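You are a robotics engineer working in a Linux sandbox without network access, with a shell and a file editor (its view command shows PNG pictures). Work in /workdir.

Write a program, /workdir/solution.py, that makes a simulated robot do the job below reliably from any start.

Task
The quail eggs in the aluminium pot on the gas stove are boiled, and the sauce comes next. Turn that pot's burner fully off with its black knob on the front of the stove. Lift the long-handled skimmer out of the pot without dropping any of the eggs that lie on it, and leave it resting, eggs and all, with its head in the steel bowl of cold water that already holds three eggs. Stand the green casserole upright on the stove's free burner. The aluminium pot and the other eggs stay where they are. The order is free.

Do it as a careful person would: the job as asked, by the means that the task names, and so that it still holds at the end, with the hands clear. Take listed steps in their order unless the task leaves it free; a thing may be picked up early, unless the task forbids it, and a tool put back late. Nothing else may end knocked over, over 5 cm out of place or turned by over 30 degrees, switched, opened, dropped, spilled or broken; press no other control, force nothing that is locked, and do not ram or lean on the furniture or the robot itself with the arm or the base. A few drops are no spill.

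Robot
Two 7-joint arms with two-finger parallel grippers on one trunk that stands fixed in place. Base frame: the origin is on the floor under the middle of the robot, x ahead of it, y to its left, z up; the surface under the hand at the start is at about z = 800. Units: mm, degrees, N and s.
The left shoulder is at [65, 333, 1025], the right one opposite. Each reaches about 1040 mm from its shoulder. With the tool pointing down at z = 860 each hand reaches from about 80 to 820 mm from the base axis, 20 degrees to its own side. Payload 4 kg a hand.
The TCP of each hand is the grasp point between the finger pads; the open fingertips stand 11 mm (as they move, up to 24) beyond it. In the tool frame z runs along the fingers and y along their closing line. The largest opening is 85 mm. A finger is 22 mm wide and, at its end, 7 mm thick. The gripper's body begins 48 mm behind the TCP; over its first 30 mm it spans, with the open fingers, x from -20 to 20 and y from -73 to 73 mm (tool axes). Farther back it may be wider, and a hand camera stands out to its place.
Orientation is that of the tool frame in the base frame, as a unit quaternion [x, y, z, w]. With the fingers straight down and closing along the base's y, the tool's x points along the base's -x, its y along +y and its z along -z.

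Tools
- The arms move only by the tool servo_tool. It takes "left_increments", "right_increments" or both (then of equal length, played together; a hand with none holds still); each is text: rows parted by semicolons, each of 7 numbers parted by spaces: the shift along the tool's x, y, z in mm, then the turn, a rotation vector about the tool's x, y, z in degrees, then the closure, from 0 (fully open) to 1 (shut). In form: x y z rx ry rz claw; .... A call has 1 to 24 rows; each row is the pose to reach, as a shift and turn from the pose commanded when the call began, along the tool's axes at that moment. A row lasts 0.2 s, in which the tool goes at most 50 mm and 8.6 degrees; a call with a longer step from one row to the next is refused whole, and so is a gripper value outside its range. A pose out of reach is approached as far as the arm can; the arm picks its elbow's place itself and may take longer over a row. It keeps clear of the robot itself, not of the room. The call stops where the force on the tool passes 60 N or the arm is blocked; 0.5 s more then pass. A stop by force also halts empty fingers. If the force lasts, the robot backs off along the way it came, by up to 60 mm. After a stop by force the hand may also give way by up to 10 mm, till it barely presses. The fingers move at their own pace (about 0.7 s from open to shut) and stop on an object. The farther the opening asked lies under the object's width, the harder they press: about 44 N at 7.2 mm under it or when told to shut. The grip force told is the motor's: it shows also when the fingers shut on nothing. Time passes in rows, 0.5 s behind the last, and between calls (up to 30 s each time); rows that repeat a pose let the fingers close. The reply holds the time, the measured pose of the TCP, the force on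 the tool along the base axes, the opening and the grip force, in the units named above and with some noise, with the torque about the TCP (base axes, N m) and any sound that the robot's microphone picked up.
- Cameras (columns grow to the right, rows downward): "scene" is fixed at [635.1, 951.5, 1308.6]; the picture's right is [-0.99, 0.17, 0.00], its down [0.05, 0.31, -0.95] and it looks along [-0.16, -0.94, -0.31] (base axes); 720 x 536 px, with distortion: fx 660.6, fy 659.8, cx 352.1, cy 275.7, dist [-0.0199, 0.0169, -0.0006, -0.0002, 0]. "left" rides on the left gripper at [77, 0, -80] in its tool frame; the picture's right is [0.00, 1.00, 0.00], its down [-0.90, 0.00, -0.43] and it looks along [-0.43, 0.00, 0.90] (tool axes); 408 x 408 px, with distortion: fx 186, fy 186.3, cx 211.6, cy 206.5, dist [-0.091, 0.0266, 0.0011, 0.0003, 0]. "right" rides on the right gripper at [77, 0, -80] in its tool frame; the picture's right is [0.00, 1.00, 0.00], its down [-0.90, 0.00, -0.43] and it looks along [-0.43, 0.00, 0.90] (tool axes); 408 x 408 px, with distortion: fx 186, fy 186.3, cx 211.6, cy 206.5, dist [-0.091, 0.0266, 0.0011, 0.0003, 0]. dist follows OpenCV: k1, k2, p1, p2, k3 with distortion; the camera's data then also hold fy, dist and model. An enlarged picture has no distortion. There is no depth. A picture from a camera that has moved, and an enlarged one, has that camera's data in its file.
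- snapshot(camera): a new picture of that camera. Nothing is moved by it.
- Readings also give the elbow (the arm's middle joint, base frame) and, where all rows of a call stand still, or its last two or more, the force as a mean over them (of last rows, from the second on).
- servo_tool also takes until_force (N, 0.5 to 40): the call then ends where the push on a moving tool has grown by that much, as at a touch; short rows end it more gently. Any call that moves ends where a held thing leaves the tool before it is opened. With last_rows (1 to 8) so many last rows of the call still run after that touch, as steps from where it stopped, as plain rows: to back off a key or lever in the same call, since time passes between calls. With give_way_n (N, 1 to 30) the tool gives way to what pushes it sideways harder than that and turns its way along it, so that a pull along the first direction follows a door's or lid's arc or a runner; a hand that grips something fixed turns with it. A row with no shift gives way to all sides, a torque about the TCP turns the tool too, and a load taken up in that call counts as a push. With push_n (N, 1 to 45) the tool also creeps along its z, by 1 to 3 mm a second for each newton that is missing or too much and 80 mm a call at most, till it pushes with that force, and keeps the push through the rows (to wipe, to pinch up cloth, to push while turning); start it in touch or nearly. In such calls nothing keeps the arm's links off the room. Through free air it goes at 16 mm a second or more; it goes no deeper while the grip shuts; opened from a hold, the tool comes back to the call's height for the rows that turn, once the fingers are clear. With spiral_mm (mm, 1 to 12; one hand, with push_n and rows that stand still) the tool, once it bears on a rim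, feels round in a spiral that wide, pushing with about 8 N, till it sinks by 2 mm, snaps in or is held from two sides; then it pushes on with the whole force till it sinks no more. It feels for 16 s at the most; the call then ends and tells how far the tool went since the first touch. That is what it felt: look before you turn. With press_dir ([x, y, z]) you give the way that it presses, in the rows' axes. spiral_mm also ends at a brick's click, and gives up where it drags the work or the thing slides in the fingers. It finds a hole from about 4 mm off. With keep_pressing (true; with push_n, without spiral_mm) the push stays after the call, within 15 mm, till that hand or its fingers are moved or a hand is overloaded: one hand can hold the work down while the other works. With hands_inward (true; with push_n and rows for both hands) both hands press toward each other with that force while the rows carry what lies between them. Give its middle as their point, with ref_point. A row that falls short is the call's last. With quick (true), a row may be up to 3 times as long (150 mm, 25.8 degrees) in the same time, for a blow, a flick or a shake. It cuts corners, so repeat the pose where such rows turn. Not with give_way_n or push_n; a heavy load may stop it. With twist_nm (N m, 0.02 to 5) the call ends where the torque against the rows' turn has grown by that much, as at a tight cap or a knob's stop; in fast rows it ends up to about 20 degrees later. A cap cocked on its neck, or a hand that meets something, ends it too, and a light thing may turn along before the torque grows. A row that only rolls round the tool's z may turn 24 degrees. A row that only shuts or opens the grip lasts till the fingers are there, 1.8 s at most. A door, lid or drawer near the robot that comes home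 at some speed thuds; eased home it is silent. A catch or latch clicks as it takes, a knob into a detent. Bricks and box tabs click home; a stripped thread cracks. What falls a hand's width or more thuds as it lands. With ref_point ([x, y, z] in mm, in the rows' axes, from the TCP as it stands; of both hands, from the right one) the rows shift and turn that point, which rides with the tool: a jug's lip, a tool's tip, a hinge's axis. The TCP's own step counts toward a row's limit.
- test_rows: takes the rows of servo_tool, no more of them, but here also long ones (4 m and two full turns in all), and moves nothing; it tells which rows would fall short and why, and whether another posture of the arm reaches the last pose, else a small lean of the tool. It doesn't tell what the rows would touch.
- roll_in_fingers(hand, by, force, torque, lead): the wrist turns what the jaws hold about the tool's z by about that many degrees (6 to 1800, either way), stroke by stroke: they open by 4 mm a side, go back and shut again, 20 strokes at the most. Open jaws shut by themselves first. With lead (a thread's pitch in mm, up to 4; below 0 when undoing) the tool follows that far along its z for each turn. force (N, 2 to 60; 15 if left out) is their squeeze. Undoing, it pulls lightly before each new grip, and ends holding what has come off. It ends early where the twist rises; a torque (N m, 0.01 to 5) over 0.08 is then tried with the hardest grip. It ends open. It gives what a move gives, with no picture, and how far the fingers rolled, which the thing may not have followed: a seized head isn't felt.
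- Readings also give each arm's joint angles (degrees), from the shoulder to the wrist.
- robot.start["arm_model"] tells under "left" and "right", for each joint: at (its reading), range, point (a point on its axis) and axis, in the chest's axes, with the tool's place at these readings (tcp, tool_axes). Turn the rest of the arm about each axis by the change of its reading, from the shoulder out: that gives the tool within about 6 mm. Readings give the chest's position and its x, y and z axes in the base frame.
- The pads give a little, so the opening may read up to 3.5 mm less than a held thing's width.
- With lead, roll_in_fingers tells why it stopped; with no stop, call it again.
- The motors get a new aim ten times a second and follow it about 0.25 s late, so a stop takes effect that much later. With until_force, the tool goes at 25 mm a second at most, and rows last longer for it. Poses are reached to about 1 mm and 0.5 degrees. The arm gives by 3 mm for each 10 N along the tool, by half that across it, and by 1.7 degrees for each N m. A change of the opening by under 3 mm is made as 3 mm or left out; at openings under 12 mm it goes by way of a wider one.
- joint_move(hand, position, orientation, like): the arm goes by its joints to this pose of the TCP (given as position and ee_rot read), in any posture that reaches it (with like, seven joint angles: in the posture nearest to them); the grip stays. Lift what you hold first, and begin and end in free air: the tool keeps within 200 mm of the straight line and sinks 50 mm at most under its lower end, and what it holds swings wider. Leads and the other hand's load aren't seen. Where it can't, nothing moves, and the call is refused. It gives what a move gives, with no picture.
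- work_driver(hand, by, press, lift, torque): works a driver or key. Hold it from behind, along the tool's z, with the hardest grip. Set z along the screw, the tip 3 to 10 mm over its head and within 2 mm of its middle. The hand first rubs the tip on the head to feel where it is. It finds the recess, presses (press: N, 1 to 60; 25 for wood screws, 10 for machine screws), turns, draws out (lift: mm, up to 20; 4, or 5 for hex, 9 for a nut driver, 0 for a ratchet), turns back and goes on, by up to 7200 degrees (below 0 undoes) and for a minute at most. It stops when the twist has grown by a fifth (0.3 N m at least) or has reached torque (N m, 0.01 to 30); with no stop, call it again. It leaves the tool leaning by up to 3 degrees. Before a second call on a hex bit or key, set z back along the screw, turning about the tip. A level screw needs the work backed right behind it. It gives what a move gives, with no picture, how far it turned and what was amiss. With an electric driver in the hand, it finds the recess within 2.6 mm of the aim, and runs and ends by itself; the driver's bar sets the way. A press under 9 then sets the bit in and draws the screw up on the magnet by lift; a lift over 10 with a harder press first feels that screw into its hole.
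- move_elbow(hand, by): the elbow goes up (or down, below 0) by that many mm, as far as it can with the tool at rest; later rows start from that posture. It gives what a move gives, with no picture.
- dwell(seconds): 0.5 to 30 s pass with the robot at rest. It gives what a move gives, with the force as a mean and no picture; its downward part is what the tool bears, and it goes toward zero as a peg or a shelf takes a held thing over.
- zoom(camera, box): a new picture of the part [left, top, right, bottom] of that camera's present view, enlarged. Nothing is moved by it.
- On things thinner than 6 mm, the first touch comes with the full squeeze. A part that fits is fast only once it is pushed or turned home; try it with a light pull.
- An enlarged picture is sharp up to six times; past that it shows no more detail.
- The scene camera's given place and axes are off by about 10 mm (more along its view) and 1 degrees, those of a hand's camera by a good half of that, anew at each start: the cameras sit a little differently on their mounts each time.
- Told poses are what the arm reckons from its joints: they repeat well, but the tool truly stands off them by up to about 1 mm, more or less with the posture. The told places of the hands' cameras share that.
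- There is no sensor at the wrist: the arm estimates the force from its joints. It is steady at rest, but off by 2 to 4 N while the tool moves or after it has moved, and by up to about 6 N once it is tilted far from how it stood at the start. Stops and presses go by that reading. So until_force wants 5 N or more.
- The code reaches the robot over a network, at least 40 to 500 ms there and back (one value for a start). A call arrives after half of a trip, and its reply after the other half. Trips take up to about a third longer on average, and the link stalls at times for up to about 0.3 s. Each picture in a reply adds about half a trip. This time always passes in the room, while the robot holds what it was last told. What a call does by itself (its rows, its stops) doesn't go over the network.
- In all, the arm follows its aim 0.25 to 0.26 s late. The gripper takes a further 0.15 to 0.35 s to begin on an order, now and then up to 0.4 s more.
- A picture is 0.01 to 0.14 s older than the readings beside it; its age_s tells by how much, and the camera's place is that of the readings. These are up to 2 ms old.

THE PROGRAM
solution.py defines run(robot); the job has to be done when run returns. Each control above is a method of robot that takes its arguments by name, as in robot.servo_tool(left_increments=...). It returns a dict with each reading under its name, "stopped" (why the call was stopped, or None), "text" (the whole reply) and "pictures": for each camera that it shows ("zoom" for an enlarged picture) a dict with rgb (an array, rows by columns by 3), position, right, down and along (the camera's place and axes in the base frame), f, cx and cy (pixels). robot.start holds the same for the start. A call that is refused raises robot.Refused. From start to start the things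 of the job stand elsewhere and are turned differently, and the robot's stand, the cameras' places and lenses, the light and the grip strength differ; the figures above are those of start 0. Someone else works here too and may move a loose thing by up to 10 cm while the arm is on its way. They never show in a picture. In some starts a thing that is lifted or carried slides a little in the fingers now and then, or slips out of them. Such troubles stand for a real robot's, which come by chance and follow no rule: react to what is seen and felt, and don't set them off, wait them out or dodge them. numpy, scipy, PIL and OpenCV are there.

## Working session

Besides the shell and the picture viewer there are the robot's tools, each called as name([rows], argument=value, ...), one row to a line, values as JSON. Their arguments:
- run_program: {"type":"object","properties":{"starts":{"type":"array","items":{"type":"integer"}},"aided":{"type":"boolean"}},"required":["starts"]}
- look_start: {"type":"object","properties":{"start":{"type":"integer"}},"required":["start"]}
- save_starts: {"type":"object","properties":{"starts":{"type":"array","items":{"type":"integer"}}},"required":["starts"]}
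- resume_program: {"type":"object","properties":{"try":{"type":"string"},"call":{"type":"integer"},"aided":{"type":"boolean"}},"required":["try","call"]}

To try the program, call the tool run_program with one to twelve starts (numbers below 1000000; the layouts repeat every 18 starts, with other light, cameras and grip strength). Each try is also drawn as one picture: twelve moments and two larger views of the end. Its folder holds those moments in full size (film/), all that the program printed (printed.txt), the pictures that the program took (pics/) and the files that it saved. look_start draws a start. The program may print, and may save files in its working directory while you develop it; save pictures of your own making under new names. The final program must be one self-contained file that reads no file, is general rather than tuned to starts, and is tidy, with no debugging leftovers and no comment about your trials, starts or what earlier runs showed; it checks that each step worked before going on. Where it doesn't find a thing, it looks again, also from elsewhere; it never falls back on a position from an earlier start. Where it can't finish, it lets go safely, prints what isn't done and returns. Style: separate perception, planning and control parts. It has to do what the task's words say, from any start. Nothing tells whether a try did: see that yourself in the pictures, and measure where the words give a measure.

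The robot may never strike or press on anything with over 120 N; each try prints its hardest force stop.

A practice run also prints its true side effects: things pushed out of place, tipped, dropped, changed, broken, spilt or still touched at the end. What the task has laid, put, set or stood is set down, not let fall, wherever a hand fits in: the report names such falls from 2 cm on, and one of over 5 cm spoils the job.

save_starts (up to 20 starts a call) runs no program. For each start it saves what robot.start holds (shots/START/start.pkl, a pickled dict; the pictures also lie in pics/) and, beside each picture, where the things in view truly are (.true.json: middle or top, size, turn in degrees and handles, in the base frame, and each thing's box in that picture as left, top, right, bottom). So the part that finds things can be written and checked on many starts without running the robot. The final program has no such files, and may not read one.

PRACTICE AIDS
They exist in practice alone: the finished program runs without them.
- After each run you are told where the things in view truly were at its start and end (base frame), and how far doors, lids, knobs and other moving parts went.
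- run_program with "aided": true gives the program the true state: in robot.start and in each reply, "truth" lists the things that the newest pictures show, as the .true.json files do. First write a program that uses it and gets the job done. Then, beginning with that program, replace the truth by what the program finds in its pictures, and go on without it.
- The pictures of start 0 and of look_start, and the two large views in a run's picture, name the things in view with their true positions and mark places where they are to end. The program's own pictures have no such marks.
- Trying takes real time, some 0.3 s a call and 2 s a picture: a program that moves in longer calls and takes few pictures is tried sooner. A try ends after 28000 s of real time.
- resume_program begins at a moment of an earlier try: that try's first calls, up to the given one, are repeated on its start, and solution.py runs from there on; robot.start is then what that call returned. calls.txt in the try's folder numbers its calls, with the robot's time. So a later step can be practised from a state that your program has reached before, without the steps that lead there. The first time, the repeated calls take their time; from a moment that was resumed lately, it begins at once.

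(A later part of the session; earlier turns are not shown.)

```bash
cd /workdir && sed -n 420,800p solution.py
```

```text
def find_casserole(view, around, reach):
    """The casserole, standing at the height of the given place and within reach of it."""
    poses = [upright(around, yaw) for yaw in range(0, 180, 12)]
    return find_outline(view, CASSEROLE, poses, reach, 7, [15, 15, 1, 0, 0, 12], 0.74)


def wall_swing(view):
    """How far aside of the fingers the held casserole's green wall shows, as an angle of view."""
    red, green, blue = np.moveaxis(cv2.GaussianBlur(view.rgb, (0, 0), 1) + 20, -1, 0)
    greenness = green / np.maximum(red, blue)
    wall = greenness > 0.35 + 0.65 * np.percentile(greenness, 99.5)
    _, labels, stats, _ = cv2.connectedComponentsWithStats(wall.astype(np.uint8))
    if not wall.any():
        return 0.0
    rows, columns = np.nonzero(labels == 1 + stats[1:, cv2.CC_STAT_AREA].argmax())
    rays = view.rays(np.c_[columns, rows]) @ view.camera.R
    return float(np.degrees(np.arcsin(np.percentile(rays[:, 0], 98))))


def find_bowl(view, around, reach, casserole=None):
    """The bowl within reach of the given place; the casserole's rim is not taken for it."""
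    def clear(pose):
        return casserole is None or np.linalg.norm((pose.p - casserole.p)[:2]) > 150

    freedom = [10, 10, 5, 0.7, 0.7, 0]
    return find_outline(view, BOWL, [upright(around)], reach, 4, freedom, 0.7, clear)


def confirm_bowl(view, bowl):
    """The bowl if it still stands where it was seen; part of its rim may be hidden."""
    return best_fit([view], BOWL.either_way(), [bowl], [6, 6, 6, 0.7, 0.7, 0], 0.55)


def find_carton(view):
    """The carton, told by its yellow cap on a red top, or None."""
    red, green, blue = np.moveaxis(view.rgb + 1, -1, 0)
    yellow = (red > 110) & (green > 0.66 * red) & (blue < 0.62 * green)
    scarlet = (red > 70) & (green < 0.55 * red) & (blue < 0.6 * red)
    count, labels, stats, middles = cv2.connectedComponentsWithStats(yellow.astype(np.uint8))
    best, most = None, 0
    for i in range(1, count):
        cap = view.at_height(middles[i], COUNTER_Z + CARTON_HEIGHT)[0]
        area = stats[i, cv2.CC_STAT_AREA] / view.scale(cap) ** 2
        if 150 < area < 2500:
            around = cap + heading(np.arange(0, 360, 10)) * 22 - Z * 15
            share = sample(scarlet.astype(np.float32), view.project(around)[0]).mean()
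            if share > max(most, 0.25):
                best, most = upright([*cap[:2], COUNTER_Z]), share
    return best


def flame_area(view, stove):
    """The area in mm2 of blue flame that shows under the pot."""
    middle = stove.at(LIT_BURNER + Z * 115)
    ring_points = middle + heading(np.arange(0, 360, 20)) * 65
    pixels = view.project(np.r_[ring_points - Z * 12, ring_points + Z * 15])[0]
    region = cv2.fillConvexPoly(np.zeros(view.light.shape, np.uint8),
                                cv2.convexHull(pixels.astype(np.int32)), 1) > 0
    if not region.any():
        return 0.0
    colours = view.rgb[region] + 10
    blueness = colours[:, 2] / colours[:, 0]
    flame = (blueness > 1.35 * np.median(blueness)) & (colours[:, 2] > 110)
    return flame.sum() / view.scale(middle) ** 2


def find_skimmer_in_pot(views, stove):
    """The skimmer as it leans on the pot's rim; the first view is the one from above."""
    pot = stove.at(LIT_BURNER)
    poses = [upright(pot, yaw) @ SKIMMER_IN_POT for yaw in np.arange(-160, -74, 4)]
    candidates = search(views[:1], HANDLE, poses, 42, 3, 4)
    return best_fit(views, HANDLE, candidates, [8, 8, 8, 1.5, 1.5, 4], 0.6, (9, 6, 4, 2.5, 2))


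def refind_skimmer(view, skimmer):
    """The skimmer near where it was seen and at the same height, or None."""
    candidates = search([view], HANDLE, [skimmer], 42, 3, 3)
    return best_fit([view], HANDLE, candidates, [4, 4, 1, 1, 1, 3], 0.6)


def find_head(view, around):
    """The middle of the skimmer head's rim near the given place, or None."""
    poses = [Pose(around + Z * rise) for rise in (-16, 0, 16)]
    candidates = search([view], HEAD, poses, 56, 3, 5)
    head = best_fit([view], HEAD, candidates, [15, 15, 15, 4, 4, 0], 0.76)
    return head and head.p


def find_laid_skimmer(view, released):
    """The skimmer, told by its handle, after it has settled from the pose it was let go in."""
    shape = HANDLE.either_way()
    poses = [released @ upright([0, 0, 0], yaw) for yaw in range(-12, 13, 3)]
    for pose in search([view], shape, poses, 45, 2):
        settled = fit([view], shape, pose, [10, 10, 2, 8, 1, 4], (4, 2.5, 2)).pose
        if agreement(view, shape, settled, np.zeros((1, 3)), 2)[0] > 0.28:
            return settled
    return None


def egg_area(view, bowl):
    """The area in mm2 that eggs cover in the bowl; they are yellower than its steel."""
    x, y = np.meshgrid(*[np.arange(-75.0, 76.0)] * 2)
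    points = bowl.p + np.stack([x, y, np.full_like(x, 55)], -1)
    _, green, blue = np.moveaxis(sample(view.rgb, view.project(points)[0]) + 15, -1, 0)
    tint = cv2.GaussianBlur(np.log(green / blue), (0, 0), 2)[np.hypot(x, y) < 75]
    return float((tint > np.percentile(tint, 25) + 0.07).sum())


# ---------------------------------------------------------------------------------------------
# Planning: where the cameras and the hands go
# ---------------------------------------------------------------------------------------------

DOWN = axes(-Z, -X)
SAFE_Z = 1180
RIGHT_SHOULDER = np.array([65, -333, 1025])
WRIST = np.array([0, 0, -310])
HOME = {"left": (Pose([420, 480, SAFE_Z], turn(Z, 50) @ DOWN), [-22, 10, 0, 76, 0, 94, 152]),
        "right": (Pose([420, -60, SAFE_Z], DOWN), [38, 12, 0, 72, 0, 96, 142])}


def gaze(eye, target, down):
    """A camera at the eye that looks at the target, with its picture's down turned that way."""
    along = unit(np.subtract(target, eye))
    return Pose(eye, axes(along, np.cross(down, along)))


# Camera poses in the stove's frame. The wrist rolls from down = X to -X by way of HALF_ROLLED.
HALF_ROLLED = gaze([-140, -20, 460], [-40, -60, 100], -Y)
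BURNER_GAZES = [gaze([-300, 0, 380], [0, 0, 100], X), HALF_ROLLED,
                gaze([-50, -20, 400], [0, 0, 100], -X)]
KNOB_GAZE = gaze([-330, 60, 360], [-240, 368, 70], -Z)
CASSEROLE_GAZE = gaze([-110, 0, 560], [-50, 0, 260], -X)
SKIMMER_GAZES = [gaze([-110, 150, 570], [-40, 230, 200], -X),
                 gaze([-60, 40, 530], [-50, 230, 250], -X)]


def bowl_gaze(place):
    return gaze(place + [0, 280, 430], place + Z * BOWL_HEIGHT, -Z)


def backed(tool, by):
    return tool @ Pose(-Z * by)


def subdivide(poses, step, angle):
    """Rows that lead from the first pose through the others in steps of at most that size."""
    rows = []
    for start, end in zip(poses, poses[1:]):
        count = max(1, int(np.ceil((start.gap(end) / [step, angle]).max())))
        rows += [start.nudged(start.offset(end) * k / count) for k in range(1, count + 1)]
    return rows


@dataclass
class Post:
    """An obstacle, taken for an upright cylinder."""
    place: np.ndarray
    radius: float
    height: float


def clearance(tool, opening, stove, posts):
    """The least gap between a hand, taken for a row of balls, and the stove or the posts."""
    balls = [(0, side * (opening / 2 + out), z, radius) for side in (-1, 1)
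             for out, z, radius in ((2, 6, 11), (6, -15, 14), (14, -38, 18), (18, -62, 22))]
    balls += [(77, 0, -85, 32)] + [(0, 0, z, 50) for z in range(-110, -311, -50)]
    balls = np.array(balls)
    points = tool.at(balls[:, :3])
    local = stove.inverse().at(points)
    gaps = [(STOVE_FRONT - local[:, 0], local[:, 2] - STOVE_TOP)]
    for post in [*posts, Post(stove.at(FREE_KNOB), KNOB_RADIUS, KNOB_TOP)]:
        apart = points - post.place
        gaps.append((np.hypot(*apart.T[:2]) - post.radius, apart[:, 2] - post.height))
    return (np.linalg.norm(np.maximum(gaps, 0), axis=1) - balls[:, 3]).min()


def knob_pose(stove, aside=0, above=0, twist=0):
    return stove @ Pose(KNOB_GRIP, turn(X, twist)) @ Pose([0, aside, 6 + above], DOWN)


def room_for_knob(stove, bowl):
    """The shift of the bowl that lets the fingers down past its rim to the knob, or None."""
    middle = (stove.inverse().at(bowl.p) - KNOB_GRIP) * [1, 1, 0]
    away = middle - np.clip(middle, [-11, -32, 0], [11, 40, 0])
    lacking = BOWL_RADIUS - np.linalg.norm(away)
    return stove.R @ unit(away) * (lacking + 10) if lacking > 0 else None


def bowl_drag(bowl, shift):
    """Poses for shut fingers: inside the bowl's rim, and having drawn it along by the shift."""
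    way = unit(shift)
    tips = Pose(bowl.p + way * 78 + Z * (BOWL_HEIGHT - 20), axes(way * 0.36 - Z, np.cross(Z, way)))
    inside = backed(tips, 24)
    return inside, inside.shifted(way * 12 + shift)


RIM_OPENING, RIM_STANDOFF, CARRY_HEIGHT = 50, 93, 99


def rim_grasp(place, side):
    """A deep pinch on the casserole's wall, on the side with that bearing from its middle."""
    out = heading(side)
    return Pose(place + out * 100.5 + Z * 75, axes(-out * 0.36 - Z, np.cross(Z, out)))


def rim_approach(place, side):
    grasp = rim_grasp(place, side)
    standoff = backed(grasp, RIM_STANDOFF)
    return standoff.shifted(Z * 70), standoff, grasp


def rim_sides(casserole, stove, posts):
    """The sides to pinch the casserole on, the best first: off its ears, roomy, easy to reach."""
    costs = {}
    for side in range(-190, 61, 5):
        off_ear = abs(wrap(side - casserole.yaw, 180))
        poses = rim_approach(casserole.p, side)
        room = min(clearance(pose, RIM_OPENING, stove, posts) for pose in poses)
        wrist = poses[-1].at(WRIST) - RIGHT_SHOULDER
        if off_ear >= 45 and room > 0 and np.linalg.norm(wrist) < 720:
            costs[side] = (((90 - off_ear) / 22) ** 2 + (max(22 - room, 0) / 7) ** 2
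                           + (max(360 - np.hypot(*wrist[:2]), 0) / 60) ** 2)
    return sorted(costs, key=costs.get)


def rim_path(*stations):
    """Grasp poses that take the casserole from the first (place, side) through the others."""
    path = []
    for (start, first), (end, last) in zip(stations, stations[1:]):
        shares = np.linspace(0, 1, int(abs(last - first) / 17) + 2)[1:]
        path += [rim_grasp(start + (end - start) * k, first + (last - first) * k) for k in shares]
    return path


def casserole_route(place, side, stove):
    """Four legs: off the counter, up, across, and down to stand on the burner.

    The hand swings round to the front, and keeps to a lane that passes the skimmer's handle.
    """
    goal, front = stove.at(Z * BURNER_TOP), stove.yaw - 180
    x, y, z = stove.inverse().at(place)
    lane, height = HANDLE_END[1] - CASSEROLE_RADIUS - 35, BURNER_TOP + CARRY_HEIGHT
    lifted = (place + Z * 70, side)
    free = (place + Z * min(120, height - z), side)
    raised = (stove.at([x, y, height]), min(side, -60))
    in_lane = (stove.at([max(x, -310), min(y, lane), height]), (raised[1] + front) / 2)
    beside = (stove.at([-20, lane, height]), front)
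    over = (goal + stove.R @ [0, -12, 45], front)
    return [rim_path((place, side), lifted), rim_path(lifted, free, raised),
            rim_path(raised, in_lane, beside), rim_path(beside, over, (goal, front))]


HANDLE_GRASP = Pose([0, 0, 0], axes(-ALONG_GRIP, Y))
HANDLE_OPENING, HANDLE_STANDOFF = 45, 110
SKIMMER_LIFT, HOVER_HEIGHT = 115, 150


def skimmer_hold(head, bearing, pitch=0):
    """The tool's pose with the skimmer's head there and its handle that way, pitched down."""
    return Pose(head, turn(Z, bearing) @ turn(Y, pitch)) @ Pose(-HEAD_MIDDLE) @ HANDLE_GRASP


def skimmer_carry(tool, place, bearing):
    """Level poses that start and stop gently, from the tool's pose to right over the place."""
    held = tool @ HANDLE_GRASP.inverse()
    start, first = held.at(HEAD_MIDDLE), held.yaw
    way = (place - start) * [1, 1, 0]
    shares = np.linspace(0, 1, int(np.clip(np.linalg.norm(way) / 16, 6, 24)) + 1)[1:]
    return [skimmer_hold(start + way * k, first + wrap(bearing - first) * k)
            for k in shares ** 2 * (3 - 2 * shares)]


def skimmer_descent(place, bearing):
    """Poses from hovering over the bowl to having the head in it and the shank at its rim."""
    return [skimmer_hold(place - heading(bearing) * beyond + Z * height, bearing, pitch)
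            for beyond, height, pitch in ((0, HOVER_HEIGHT, 0), (17, 95, 9), (13, 65, 9))]


def handle_bearing(place, stove, posts):
    """The way for the handle to point from the bowl, so that the hand has room; None if none."""
    easiest = np.degrees(np.arcsin((400 - place[0]) / 590)) - 90
    costs = {}
    for bearing in easiest + np.arange(-40, 41, 5):
        release = skimmer_descent(place, bearing)[-1]
        room = min(clearance(backed(release, by), RIM_OPENING, stove, posts) for by in (0, 40, 80))
        if room > 0:
            costs[bearing] = abs(bearing - easiest) - 2 * min(room, 25)
    return min(costs, key=costs.get, default=None)


# ---------------------------------------------------------------------------------------------
# Control: one arm with its gripper and its camera
# ---------------------------------------------------------------------------------------------

FULL_OPENING = 85


class Arm:
    def __init__(self, robot, hand):
        self.robot, self.hand = robot, hand
        self.opening = FULL_OPENING
        self.trail = []
        self.read(robot.start)
        self.mount = np.zeros(6)
        self.lens = View(robot.start["pictures"][hand], self.mount, self.width)
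        self.camera = self.pose.inverse() @ self.lens.told

    def read(self, reply):
        self.pose = Pose(reply[f"{self.hand}_position"],
                         Rotation.from_quat(reply[f"{self.hand}_ee_rot"]).as_matrix())
        self.width = reply[f"{self.hand}_gripper_width"]
        return reply

    @property
    def holding(self):
        return bool(self.trail) and self.width > 2.5

    def look(self):
        picture = self.robot.snapshot(camera=self.hand)["pictures"][self.hand]
        return View(picture, self.mount, self.width)

    def zoom(self, point, radius):
        """An enlarged view of what lies within that radius of the point."""
        ahead = self.lens.told.at((self.pose @ self.camera).inverse().at(point))
        size = np.array(self.lens.light.shape[::-1])
        half = int(min(radius * self.lens.scale(ahead), size.min() / 2))
        middle = np.clip(self.lens.project(ahead)[0], half, size - half).astype(int)
        reply = self.robot.zoom(camera=self.hand, box=np.r_[middle - half, middle + half].tolist())
        return View(reply["pictures"]["zoom"], self.mount, self.width)

    def increments(self, poses):
        """The poses as rows from the present pose; their turn runs on past half a circle."""
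        rows, turned, closure = [], np.zeros(3), 1 - self.opening / FULL_OPENING
        for pose in poses:
            shift, short_way = self.pose.offset(pose).reshape(2, 3)
            ways = np.array([short_way, short_way - 360 * unit(short_way)])
            turned = ways[np.linalg.norm(ways - turned, axis=1).argmin()]
            rows.append(" ".join(f"{v:.3f}" for v in [*shift, *turned, closure]))
        return {f"{self.hand}_increments": ";".join(rows)}

    def reaches(self, poses):
        return "every row is in reach" in self.robot.test_rows(**self.increments(poses))["text"]

    def follow(self, *poses, step=35, angle=6, **stop):
        """Moves through the poses, and tells whether it got to the last one."""
        rows = subdivide([self.pose, *poses], step, angle)
        for first in range(0, len(rows), 24):
            batch = rows[first:first + 24]
            reply = self.read(self.robot.servo_tool(**self.increments(batch), **stop))
            if self.trail:
                done = np.argmin([self.pose.gap(row) @ [1, 5] for row in batch])
                self.trail += batch[:done + 1]
            if reply["stopped"] or np.any(self.pose.gap(batch[-1]) > [12, 6]):
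                return False
        return True

    def move(self, *poses, **pace):
        arrived = self.follow(*poses, **pace)
        if self.trail and not self.holding:
            raise Trouble(f"it slipped out of the {self.hand} hand")
        if not arrived:
            raise Trouble(f"the {self.hand} hand did not get through")

    def work(self, pose, **pace):
        """A small move with something loose between the fingers, whose letting go may stop it."""
        if not any(self.follow(pose, **pace) for _ in range(3)):
            raise Trouble(f"the {self.hand} hand is held up")

    def aim(self, *cameras):
        """Brings the camera to each of these poses in turn, or as near as the arm reaches."""
        for camera in cameras:
            self.follow(camera @ self.camera.inverse())

    def raise_elbow(self):
        self.read(self.robot.move_elbow(hand=self.hand, by=200))

    def grip(self, *openings):
        for self.opening in openings:
            self.read(self.robot.servo_tool(**self.increments([self.pose])))
```

```bash
cd /workdir && sed -n 800,1140p solution.py
```

```text
    def take(self, thinnest, thickest):
        """Shuts the fingers on a thing that is about that thick."""
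        self.grip(0)
        if not thinnest <= self.width <= thickest:
            raise Trouble(f"the {self.hand} hand did not get a proper hold")
        self.trail = [self.pose]

    def set_down(self, pose):
        """Lowers the held thing to where it stands with the tool at about that pose."""
        for _ in range(3):
            self.follow(pose.shifted(-Z * 6), step=3, angle=1, until_force=6)
            if self.pose.p[2] < pose.p[2] + 8:
                break

    def release(self):
        self.trail = []
        self.grip(*(opening for opening in (20, 35, RIM_OPENING) if opening > self.width))

    def put_back(self):
        """Carries the held thing back the way it came, and sets it down where it was taken."""
        taken = self.trail[0]
        way_back = [pose for pose in self.trail[::-1] if pose.gap(taken)[0] > 25]
        self.follow(*way_back, step=15, angle=4)
        self.set_down(taken)

    def withdraw(self, by):
        """Backs off along the fingers and rises clear of everything on the counter."""
        self.follow(backed(self.pose, by), step=12)
        self.follow(self.pose.shifted(Z * max(SAFE_Z - self.pose.p[2], 0)))
        self.opening = FULL_OPENING

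    def go_home(self):
        pose, joints = HOME[self.hand]
        quaternion = Rotation.from_matrix(pose.R).as_quat()
        self.read(self.robot.joint_move(hand=self.hand, position=pose.p.tolist(),
                                        orientation=quaternion.tolist(), like=joints))
        self.grip(FULL_OPENING)

    def recover(self):
        """Lets go safely, whatever the hand was doing, and goes home."""
        if self.holding:
            self.put_back()
        self.release()
        self.withdraw(80 if self.pose.p[2] < SAFE_Z - 20 else 0)
        self.go_home()


# ---------------------------------------------------------------------------------------------
# The job
# ---------------------------------------------------------------------------------------------

ATTEMPTS = 5


class Job:
    def __init__(self, robot):
        self.robot = robot
        self.left, self.right = Arm(robot, "left"), Arm(robot, "right")
        self.stove = self.bowl = self.casserole = self.carton = None
        self.knob_error = 0  # how much farther back than it was seen the knob is felt to lie
        self.let_go_at = None  # the skimmer's pose, once it has been laid in the bowl

    def attempt(self, step):
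        """Runs a step till it has worked; gives the last trouble if it never does, else None."""
        for _ in range(ATTEMPTS):
            try:
                step()
                return None
            except (Trouble, self.robot.Refused) as trouble:
                reason = str(trouble)
            print(f"Letting go and backing off: {reason}.")
            for arm in (self.left, self.right):
                try:
                    arm.recover()
                except self.robot.Refused:
                    pass
        return reason

    def posts(self, *names):
        """Those of the named things that have been seen, as obstacles."""
        sizes = {"bowl": (BOWL_RADIUS, BOWL_HEIGHT), "carton": (CARTON_RADIUS, CARTON_HEIGHT),
                 "casserole": (CASSEROLE_RADIUS, CASSEROLE_HEIGHT)}
        return [Post(getattr(self, name).p, *sizes[name]) for name in names if getattr(self, name)]

    def counter_views(self):
        """Views of the counter from one place after another, with the point under the hand."""
        for aside in (0, -170, 130):
            self.right.follow(HOME["right"][0].shifted(Y * aside))
            yield self.right.look(), np.array([*self.right.pose.p[:2], COUNTER_Z])

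    def find_stove(self):
        right = self.right
        self.left.go_home()
        right.go_home()
        for view, under in self.counter_views():
            burner = find_burner(view, under + [370, -100, 0])
            if burner:
                break
        else:
            raise Trouble("the free burner was not seen")
        rough, views = upright([*burner.p[:2], COUNTER_Z]), []
        for camera in BURNER_GAZES:
            right.aim(rough @ camera)
            views.append(right.look())
        right.aim(rough @ HALF_ROLLED, rough @ KNOB_GAZE)
        self.stove = survey_stove(views, right.zoom(rough.at(KNOB_GRIP + Z * 20), 160), rough)
        if not self.stove:
            raise Trouble("the stove was not made out")

    def turn_burner_off(self):
        """One finger pushes the knob's bar down; then both press it upright, against its stop."""
        left, right, stove = self.left, self.right, self.stove @ Pose(X * self.knob_error)
        right.aim(stove @ KNOB_GAZE)
        left.opening = 36
        left.move(knob_pose(stove, 6, 200))
        self.clear_knob(stove)
        left.move(knob_pose(stove, 6, 64), step=20)
        if not left.follow(knob_pose(stove, 6), step=4, until_force=14):
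            self.knob_error -= 5
            raise Trouble("the fingers did not get down beside the knob's bar")
        left.opening = 22
        left.work(knob_pose(stove), step=2)
        left.grip(6)
        left.work(knob_pose(stove, twist=2), angle=1)
        left.work(knob_pose(stove), angle=1)
        pinched = left.width
        left.grip(30)
        left.withdraw(80)
        left.go_home()
        if pinched < 8:
            self.knob_error += 5
            raise Trouble("the fingers missed the knob's bar")
        if pinched > 13 or flame_area(right.look(), self.stove) > 20:
            raise Trouble("the knob did not reach its off stop")

    def clear_knob(self, stove):
        """Draws the bowl back a little if its rim would be in the fingers' way."""
        left, around = self.left, stove.at(LIT_BURNER - X * 400)
        for _ in range(3):
            self.bowl = (find_bowl(self.right.look(), around, (150, 260))
                         or find_bowl(left.look(), around, (150, 260)))
            shift = room_for_knob(stove, self.bowl) if self.bowl else None
            if shift is None:
                return
            inside, drawn = bowl_drag(self.bowl, shift)
            before, opening, left.opening = left.pose, left.opening, 0
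            left.move(backed(inside, 120), backed(inside, 50))
            left.move(inside, step=5, until_force=10)
            left.move(drawn, step=2, until_force=25)
            left.move(drawn.shifted(-unit(shift) * 8), step=3)
            left.move(backed(left.pose, 120), step=15)
            left.opening = opening
            left.move(before)
        raise Trouble("the bowl is in the way of the knob")

    def locate_casserole(self):
        """Looks for the casserole on the counter, noting what is around it, then on the burner."""
        self.right.withdraw(0)
        self.right.go_home()
        for view, under in self.counter_views():
            self.casserole = find_casserole(view, under + [-50, -90, 0], (180, 340))
            if self.casserole:
                bowl = find_bowl(view, under + [-50, 150, 0], (180, 380), self.casserole)
                self.bowl, self.carton = bowl or self.bowl, find_carton(view) or self.carton
                return
        self.right.aim(self.stove @ HALF_ROLLED, self.stove @ CASSEROLE_GAZE)
        self.casserole = find_casserole(self.right.look(), self.stove.at(Z * BURNER_TOP), 110)
        if not self.casserole:
            raise Trouble("the casserole was not seen")

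    def casserole_is_on_burner(self):
        return np.linalg.norm(self.casserole.p - self.stove.at(Z * BURNER_TOP)) < 18

    def choose_side(self):
        """The best side of the casserole from which the arm can carry it all the way."""
        place = self.casserole.p
        handle = Post(self.stove.at(HANDLE_END), HANDLE_END_RADIUS, HANDLE_END_TOP)
        for side in rim_sides(self.casserole, self.stove, [handle, *self.posts("bowl", "carton")]):
            route = sum(casserole_route(place, side, self.stove), [])
            if self.right.reaches([*rim_approach(place, side), *route]):
                return side
        raise Trouble("no side of the casserole can be reached")

    def reach_casserole(self):
        """Brings the open fingers to the casserole's wall, following it if it has been moved."""
        right = self.right
        right.opening = RIM_OPENING
        for _ in range(4):
            planned = self.casserole
            side = self.choose_side()
            above, standoff, _ = rim_approach(planned.p, side)
            right.move(above, standoff)
            self.casserole = find_casserole(right.look(), planned.p, 120)
            if not self.casserole:
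                raise Trouble("the casserole was lost from sight")
            if (np.linalg.norm(self.casserole.p - planned.p) < 8
                    and abs(wrap(self.casserole.yaw - planned.yaw, 180)) < 8):
                right.move(*rim_approach(self.casserole.p, side)[1:], step=6, until_force=12)
                return side
            right.move(above)
        raise Trouble("the casserole does not keep still")

    def move_casserole(self):
        right = self.right
        self.locate_casserole()
        if self.casserole_is_on_burner():
            return
        side = self.reach_casserole()
        *legs, (over, standing) = casserole_route(self.casserole.p, side, self.stove)
        right.take(3, 16)
        for leg, step in zip(legs, (6, 14, 14)):
            right.move(*leg, step=step, angle=4)
            if wall_swing(right.look()) > MOST_SWING:
                raise Trouble("the casserole has slid in the fingers")
        right.move(over, step=5, until_force=15)
        right.set_down(standing)
        right.release()
        right.follow(backed(right.pose, RIM_STANDOFF + 40), step=12)
        self.casserole = find_casserole(right.look(), self.stove.at(Z * BURNER_TOP), 110)
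        if not self.casserole or not self.casserole_is_on_burner():
            raise Trouble("the casserole does not stand on the middle of the burner")
        right.withdraw(60)

    def watch_bowl(self):
        """Aims the left camera at the bowl."""
        places = [self.bowl.p] if self.bowl else []
        for place in places + [np.array([370, y, COUNTER_Z]) for y in (250, 400, 50)]:
            self.left.aim(bowl_gaze(place))
            bowl = find_bowl(self.left.look(), place, 200, self.casserole)
            if bowl:
                self.bowl = bowl
                self.left.aim(bowl_gaze(bowl.p))
                return
        raise Trouble("the bowl was not seen")

    def follow_bowl(self):
        bowl = find_bowl(self.left.look(), self.bowl.p, 130, self.casserole)
        if not bowl:
            raise Trouble("the bowl was lost from sight")
        self.bowl = bowl
        bearing = handle_bearing(bowl.p, self.stove, self.posts("carton", "casserole"))
        if bearing is None:
            raise Trouble("there is no room for the skimmer's handle")
        return bearing

    def take_skimmer(self):
        """Pinches the end of the skimmer's grip from above and below, with the hand behind it.

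        The fingers shut in one go and a little high, which lifts the head straight off the eggs
        that it lies on.
        """
        right, stove, views = self.right, self.stove, []
        right.aim(stove @ HALF_ROLLED)
        for camera in SKIMMER_GAZES:
            right.aim(stove @ camera)
            views.append(right.zoom(stove.at([-60, 230, 260]), 170))
        skimmer = find_skimmer_in_pot(views, stove)
        if not skimmer:
            raise Trouble("the skimmer was not seen in the pot")
        grasp = upright(skimmer.p + Z * 2, skimmer.yaw) @ HANDLE_GRASP
        right.opening = HANDLE_OPENING
        right.move(backed(grasp, HANDLE_STANDOFF))
        right.raise_elbow()
        again = refind_skimmer(right.zoom(skimmer.at(ALONG_GRIP * -30), 100), skimmer)
        if not again or skimmer.gap(again)[0] > 16:
            raise Trouble("the skimmer is no longer where it was seen")
        right.move(backed(grasp, 60), step=12)
        right.move(grasp, step=5, until_force=10)
        right.take(8, 14)
        right.move(grasp.shifted(Z * 20), step=3)
        right.move(grasp.shifted(Z * SKIMMER_LIFT), step=8)

    def dip_skimmer(self, place, bearing):
        """Lowers the head into the bowl while that stays put; tells whether it got there."""
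        left, right = self.left, self.right
        descent = skimmer_descent(place, bearing)
        right.move(descent[0], step=12)
        view = left.zoom(place + Z * 110, 150)
        bowl = confirm_bowl(view, self.bowl)
        if not bowl:
            return False
        aimed_at = bowl.p + Z * HOVER_HEIGHT
        head = find_head(view, aimed_at)
        correction = 0 if head is None else aimed_at - head
        hover, *stations = [pose.shifted(correction) for pose in descent]
        right.move(hover, step=4)
        for pose in stations:
            right.follow(pose, step=3, angle=0.6, until_force=8)
            arrived = right.holding and right.pose.gap(pose)[0] < 15
            if not arrived or not confirm_bowl(left.look(), self.bowl):
                right.move(hover, step=6, angle=1)
                return False
        return True

    def carry_skimmer(self):
        """Carries the head over the bowl and down into it, steering by the left camera."""
        right = self.right
        for _ in range(4):
            bearing = self.follow_bowl()
            place = np.array([*self.bowl.p[:2], self.stove.p[2]])
            way = skimmer_carry(right.pose, place, bearing)
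            right.move(*way, step=45)
            if confirm_bowl(self.left.look(), self.bowl) and self.dip_skimmer(place, bearing):
                return
            right.move(way[-1], step=8, angle=1)
        raise Trouble("the skimmer's head could not be lowered into the bowl")

    def move_skimmer(self):
        left, right = self.left, self.right
        self.watch_bowl()
        if not self.let_go_at:
            self.follow_bowl()
            self.take_skimmer()
            self.carry_skimmer()
            self.let_go_at = right.pose @ HANDLE_GRASP.inverse()
            right.release()
            right.withdraw(80)
        view = left.zoom(self.let_go_at.at(HEAD_MIDDLE * 0.6), 250)
        skimmer = find_laid_skimmer(view, self.let_go_at)
        if not skimmer or np.linalg.norm((skimmer.at(HEAD_MIDDLE) - self.bowl.p)[:2]) > 60:
            raise Trouble("the skimmer is not seen lying with its head in the bowl")
        if egg_area(view, self.bowl) < LOADED_AREA:
            raise Trouble("the skimmer's eggs are not seen in the bowl")
        left.go_home()


def run(robot):
    job = Job(robot)
    trouble = job.attempt(job.find_stove)
    if trouble:
        print(f"Nothing is done: {trouble}.")
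        return
    for step, aim in ((job.turn_burner_off, "turning the burner off"),
                      (job.move_casserole, "standing the casserole on the free burner"),
                      (job.move_skimmer, "laying the skimmer in the bowl")):
        trouble = job.attempt(step)
        print(f"Not done: {aim} ({trouble})." if trouble else f"Done: {aim}.")
```

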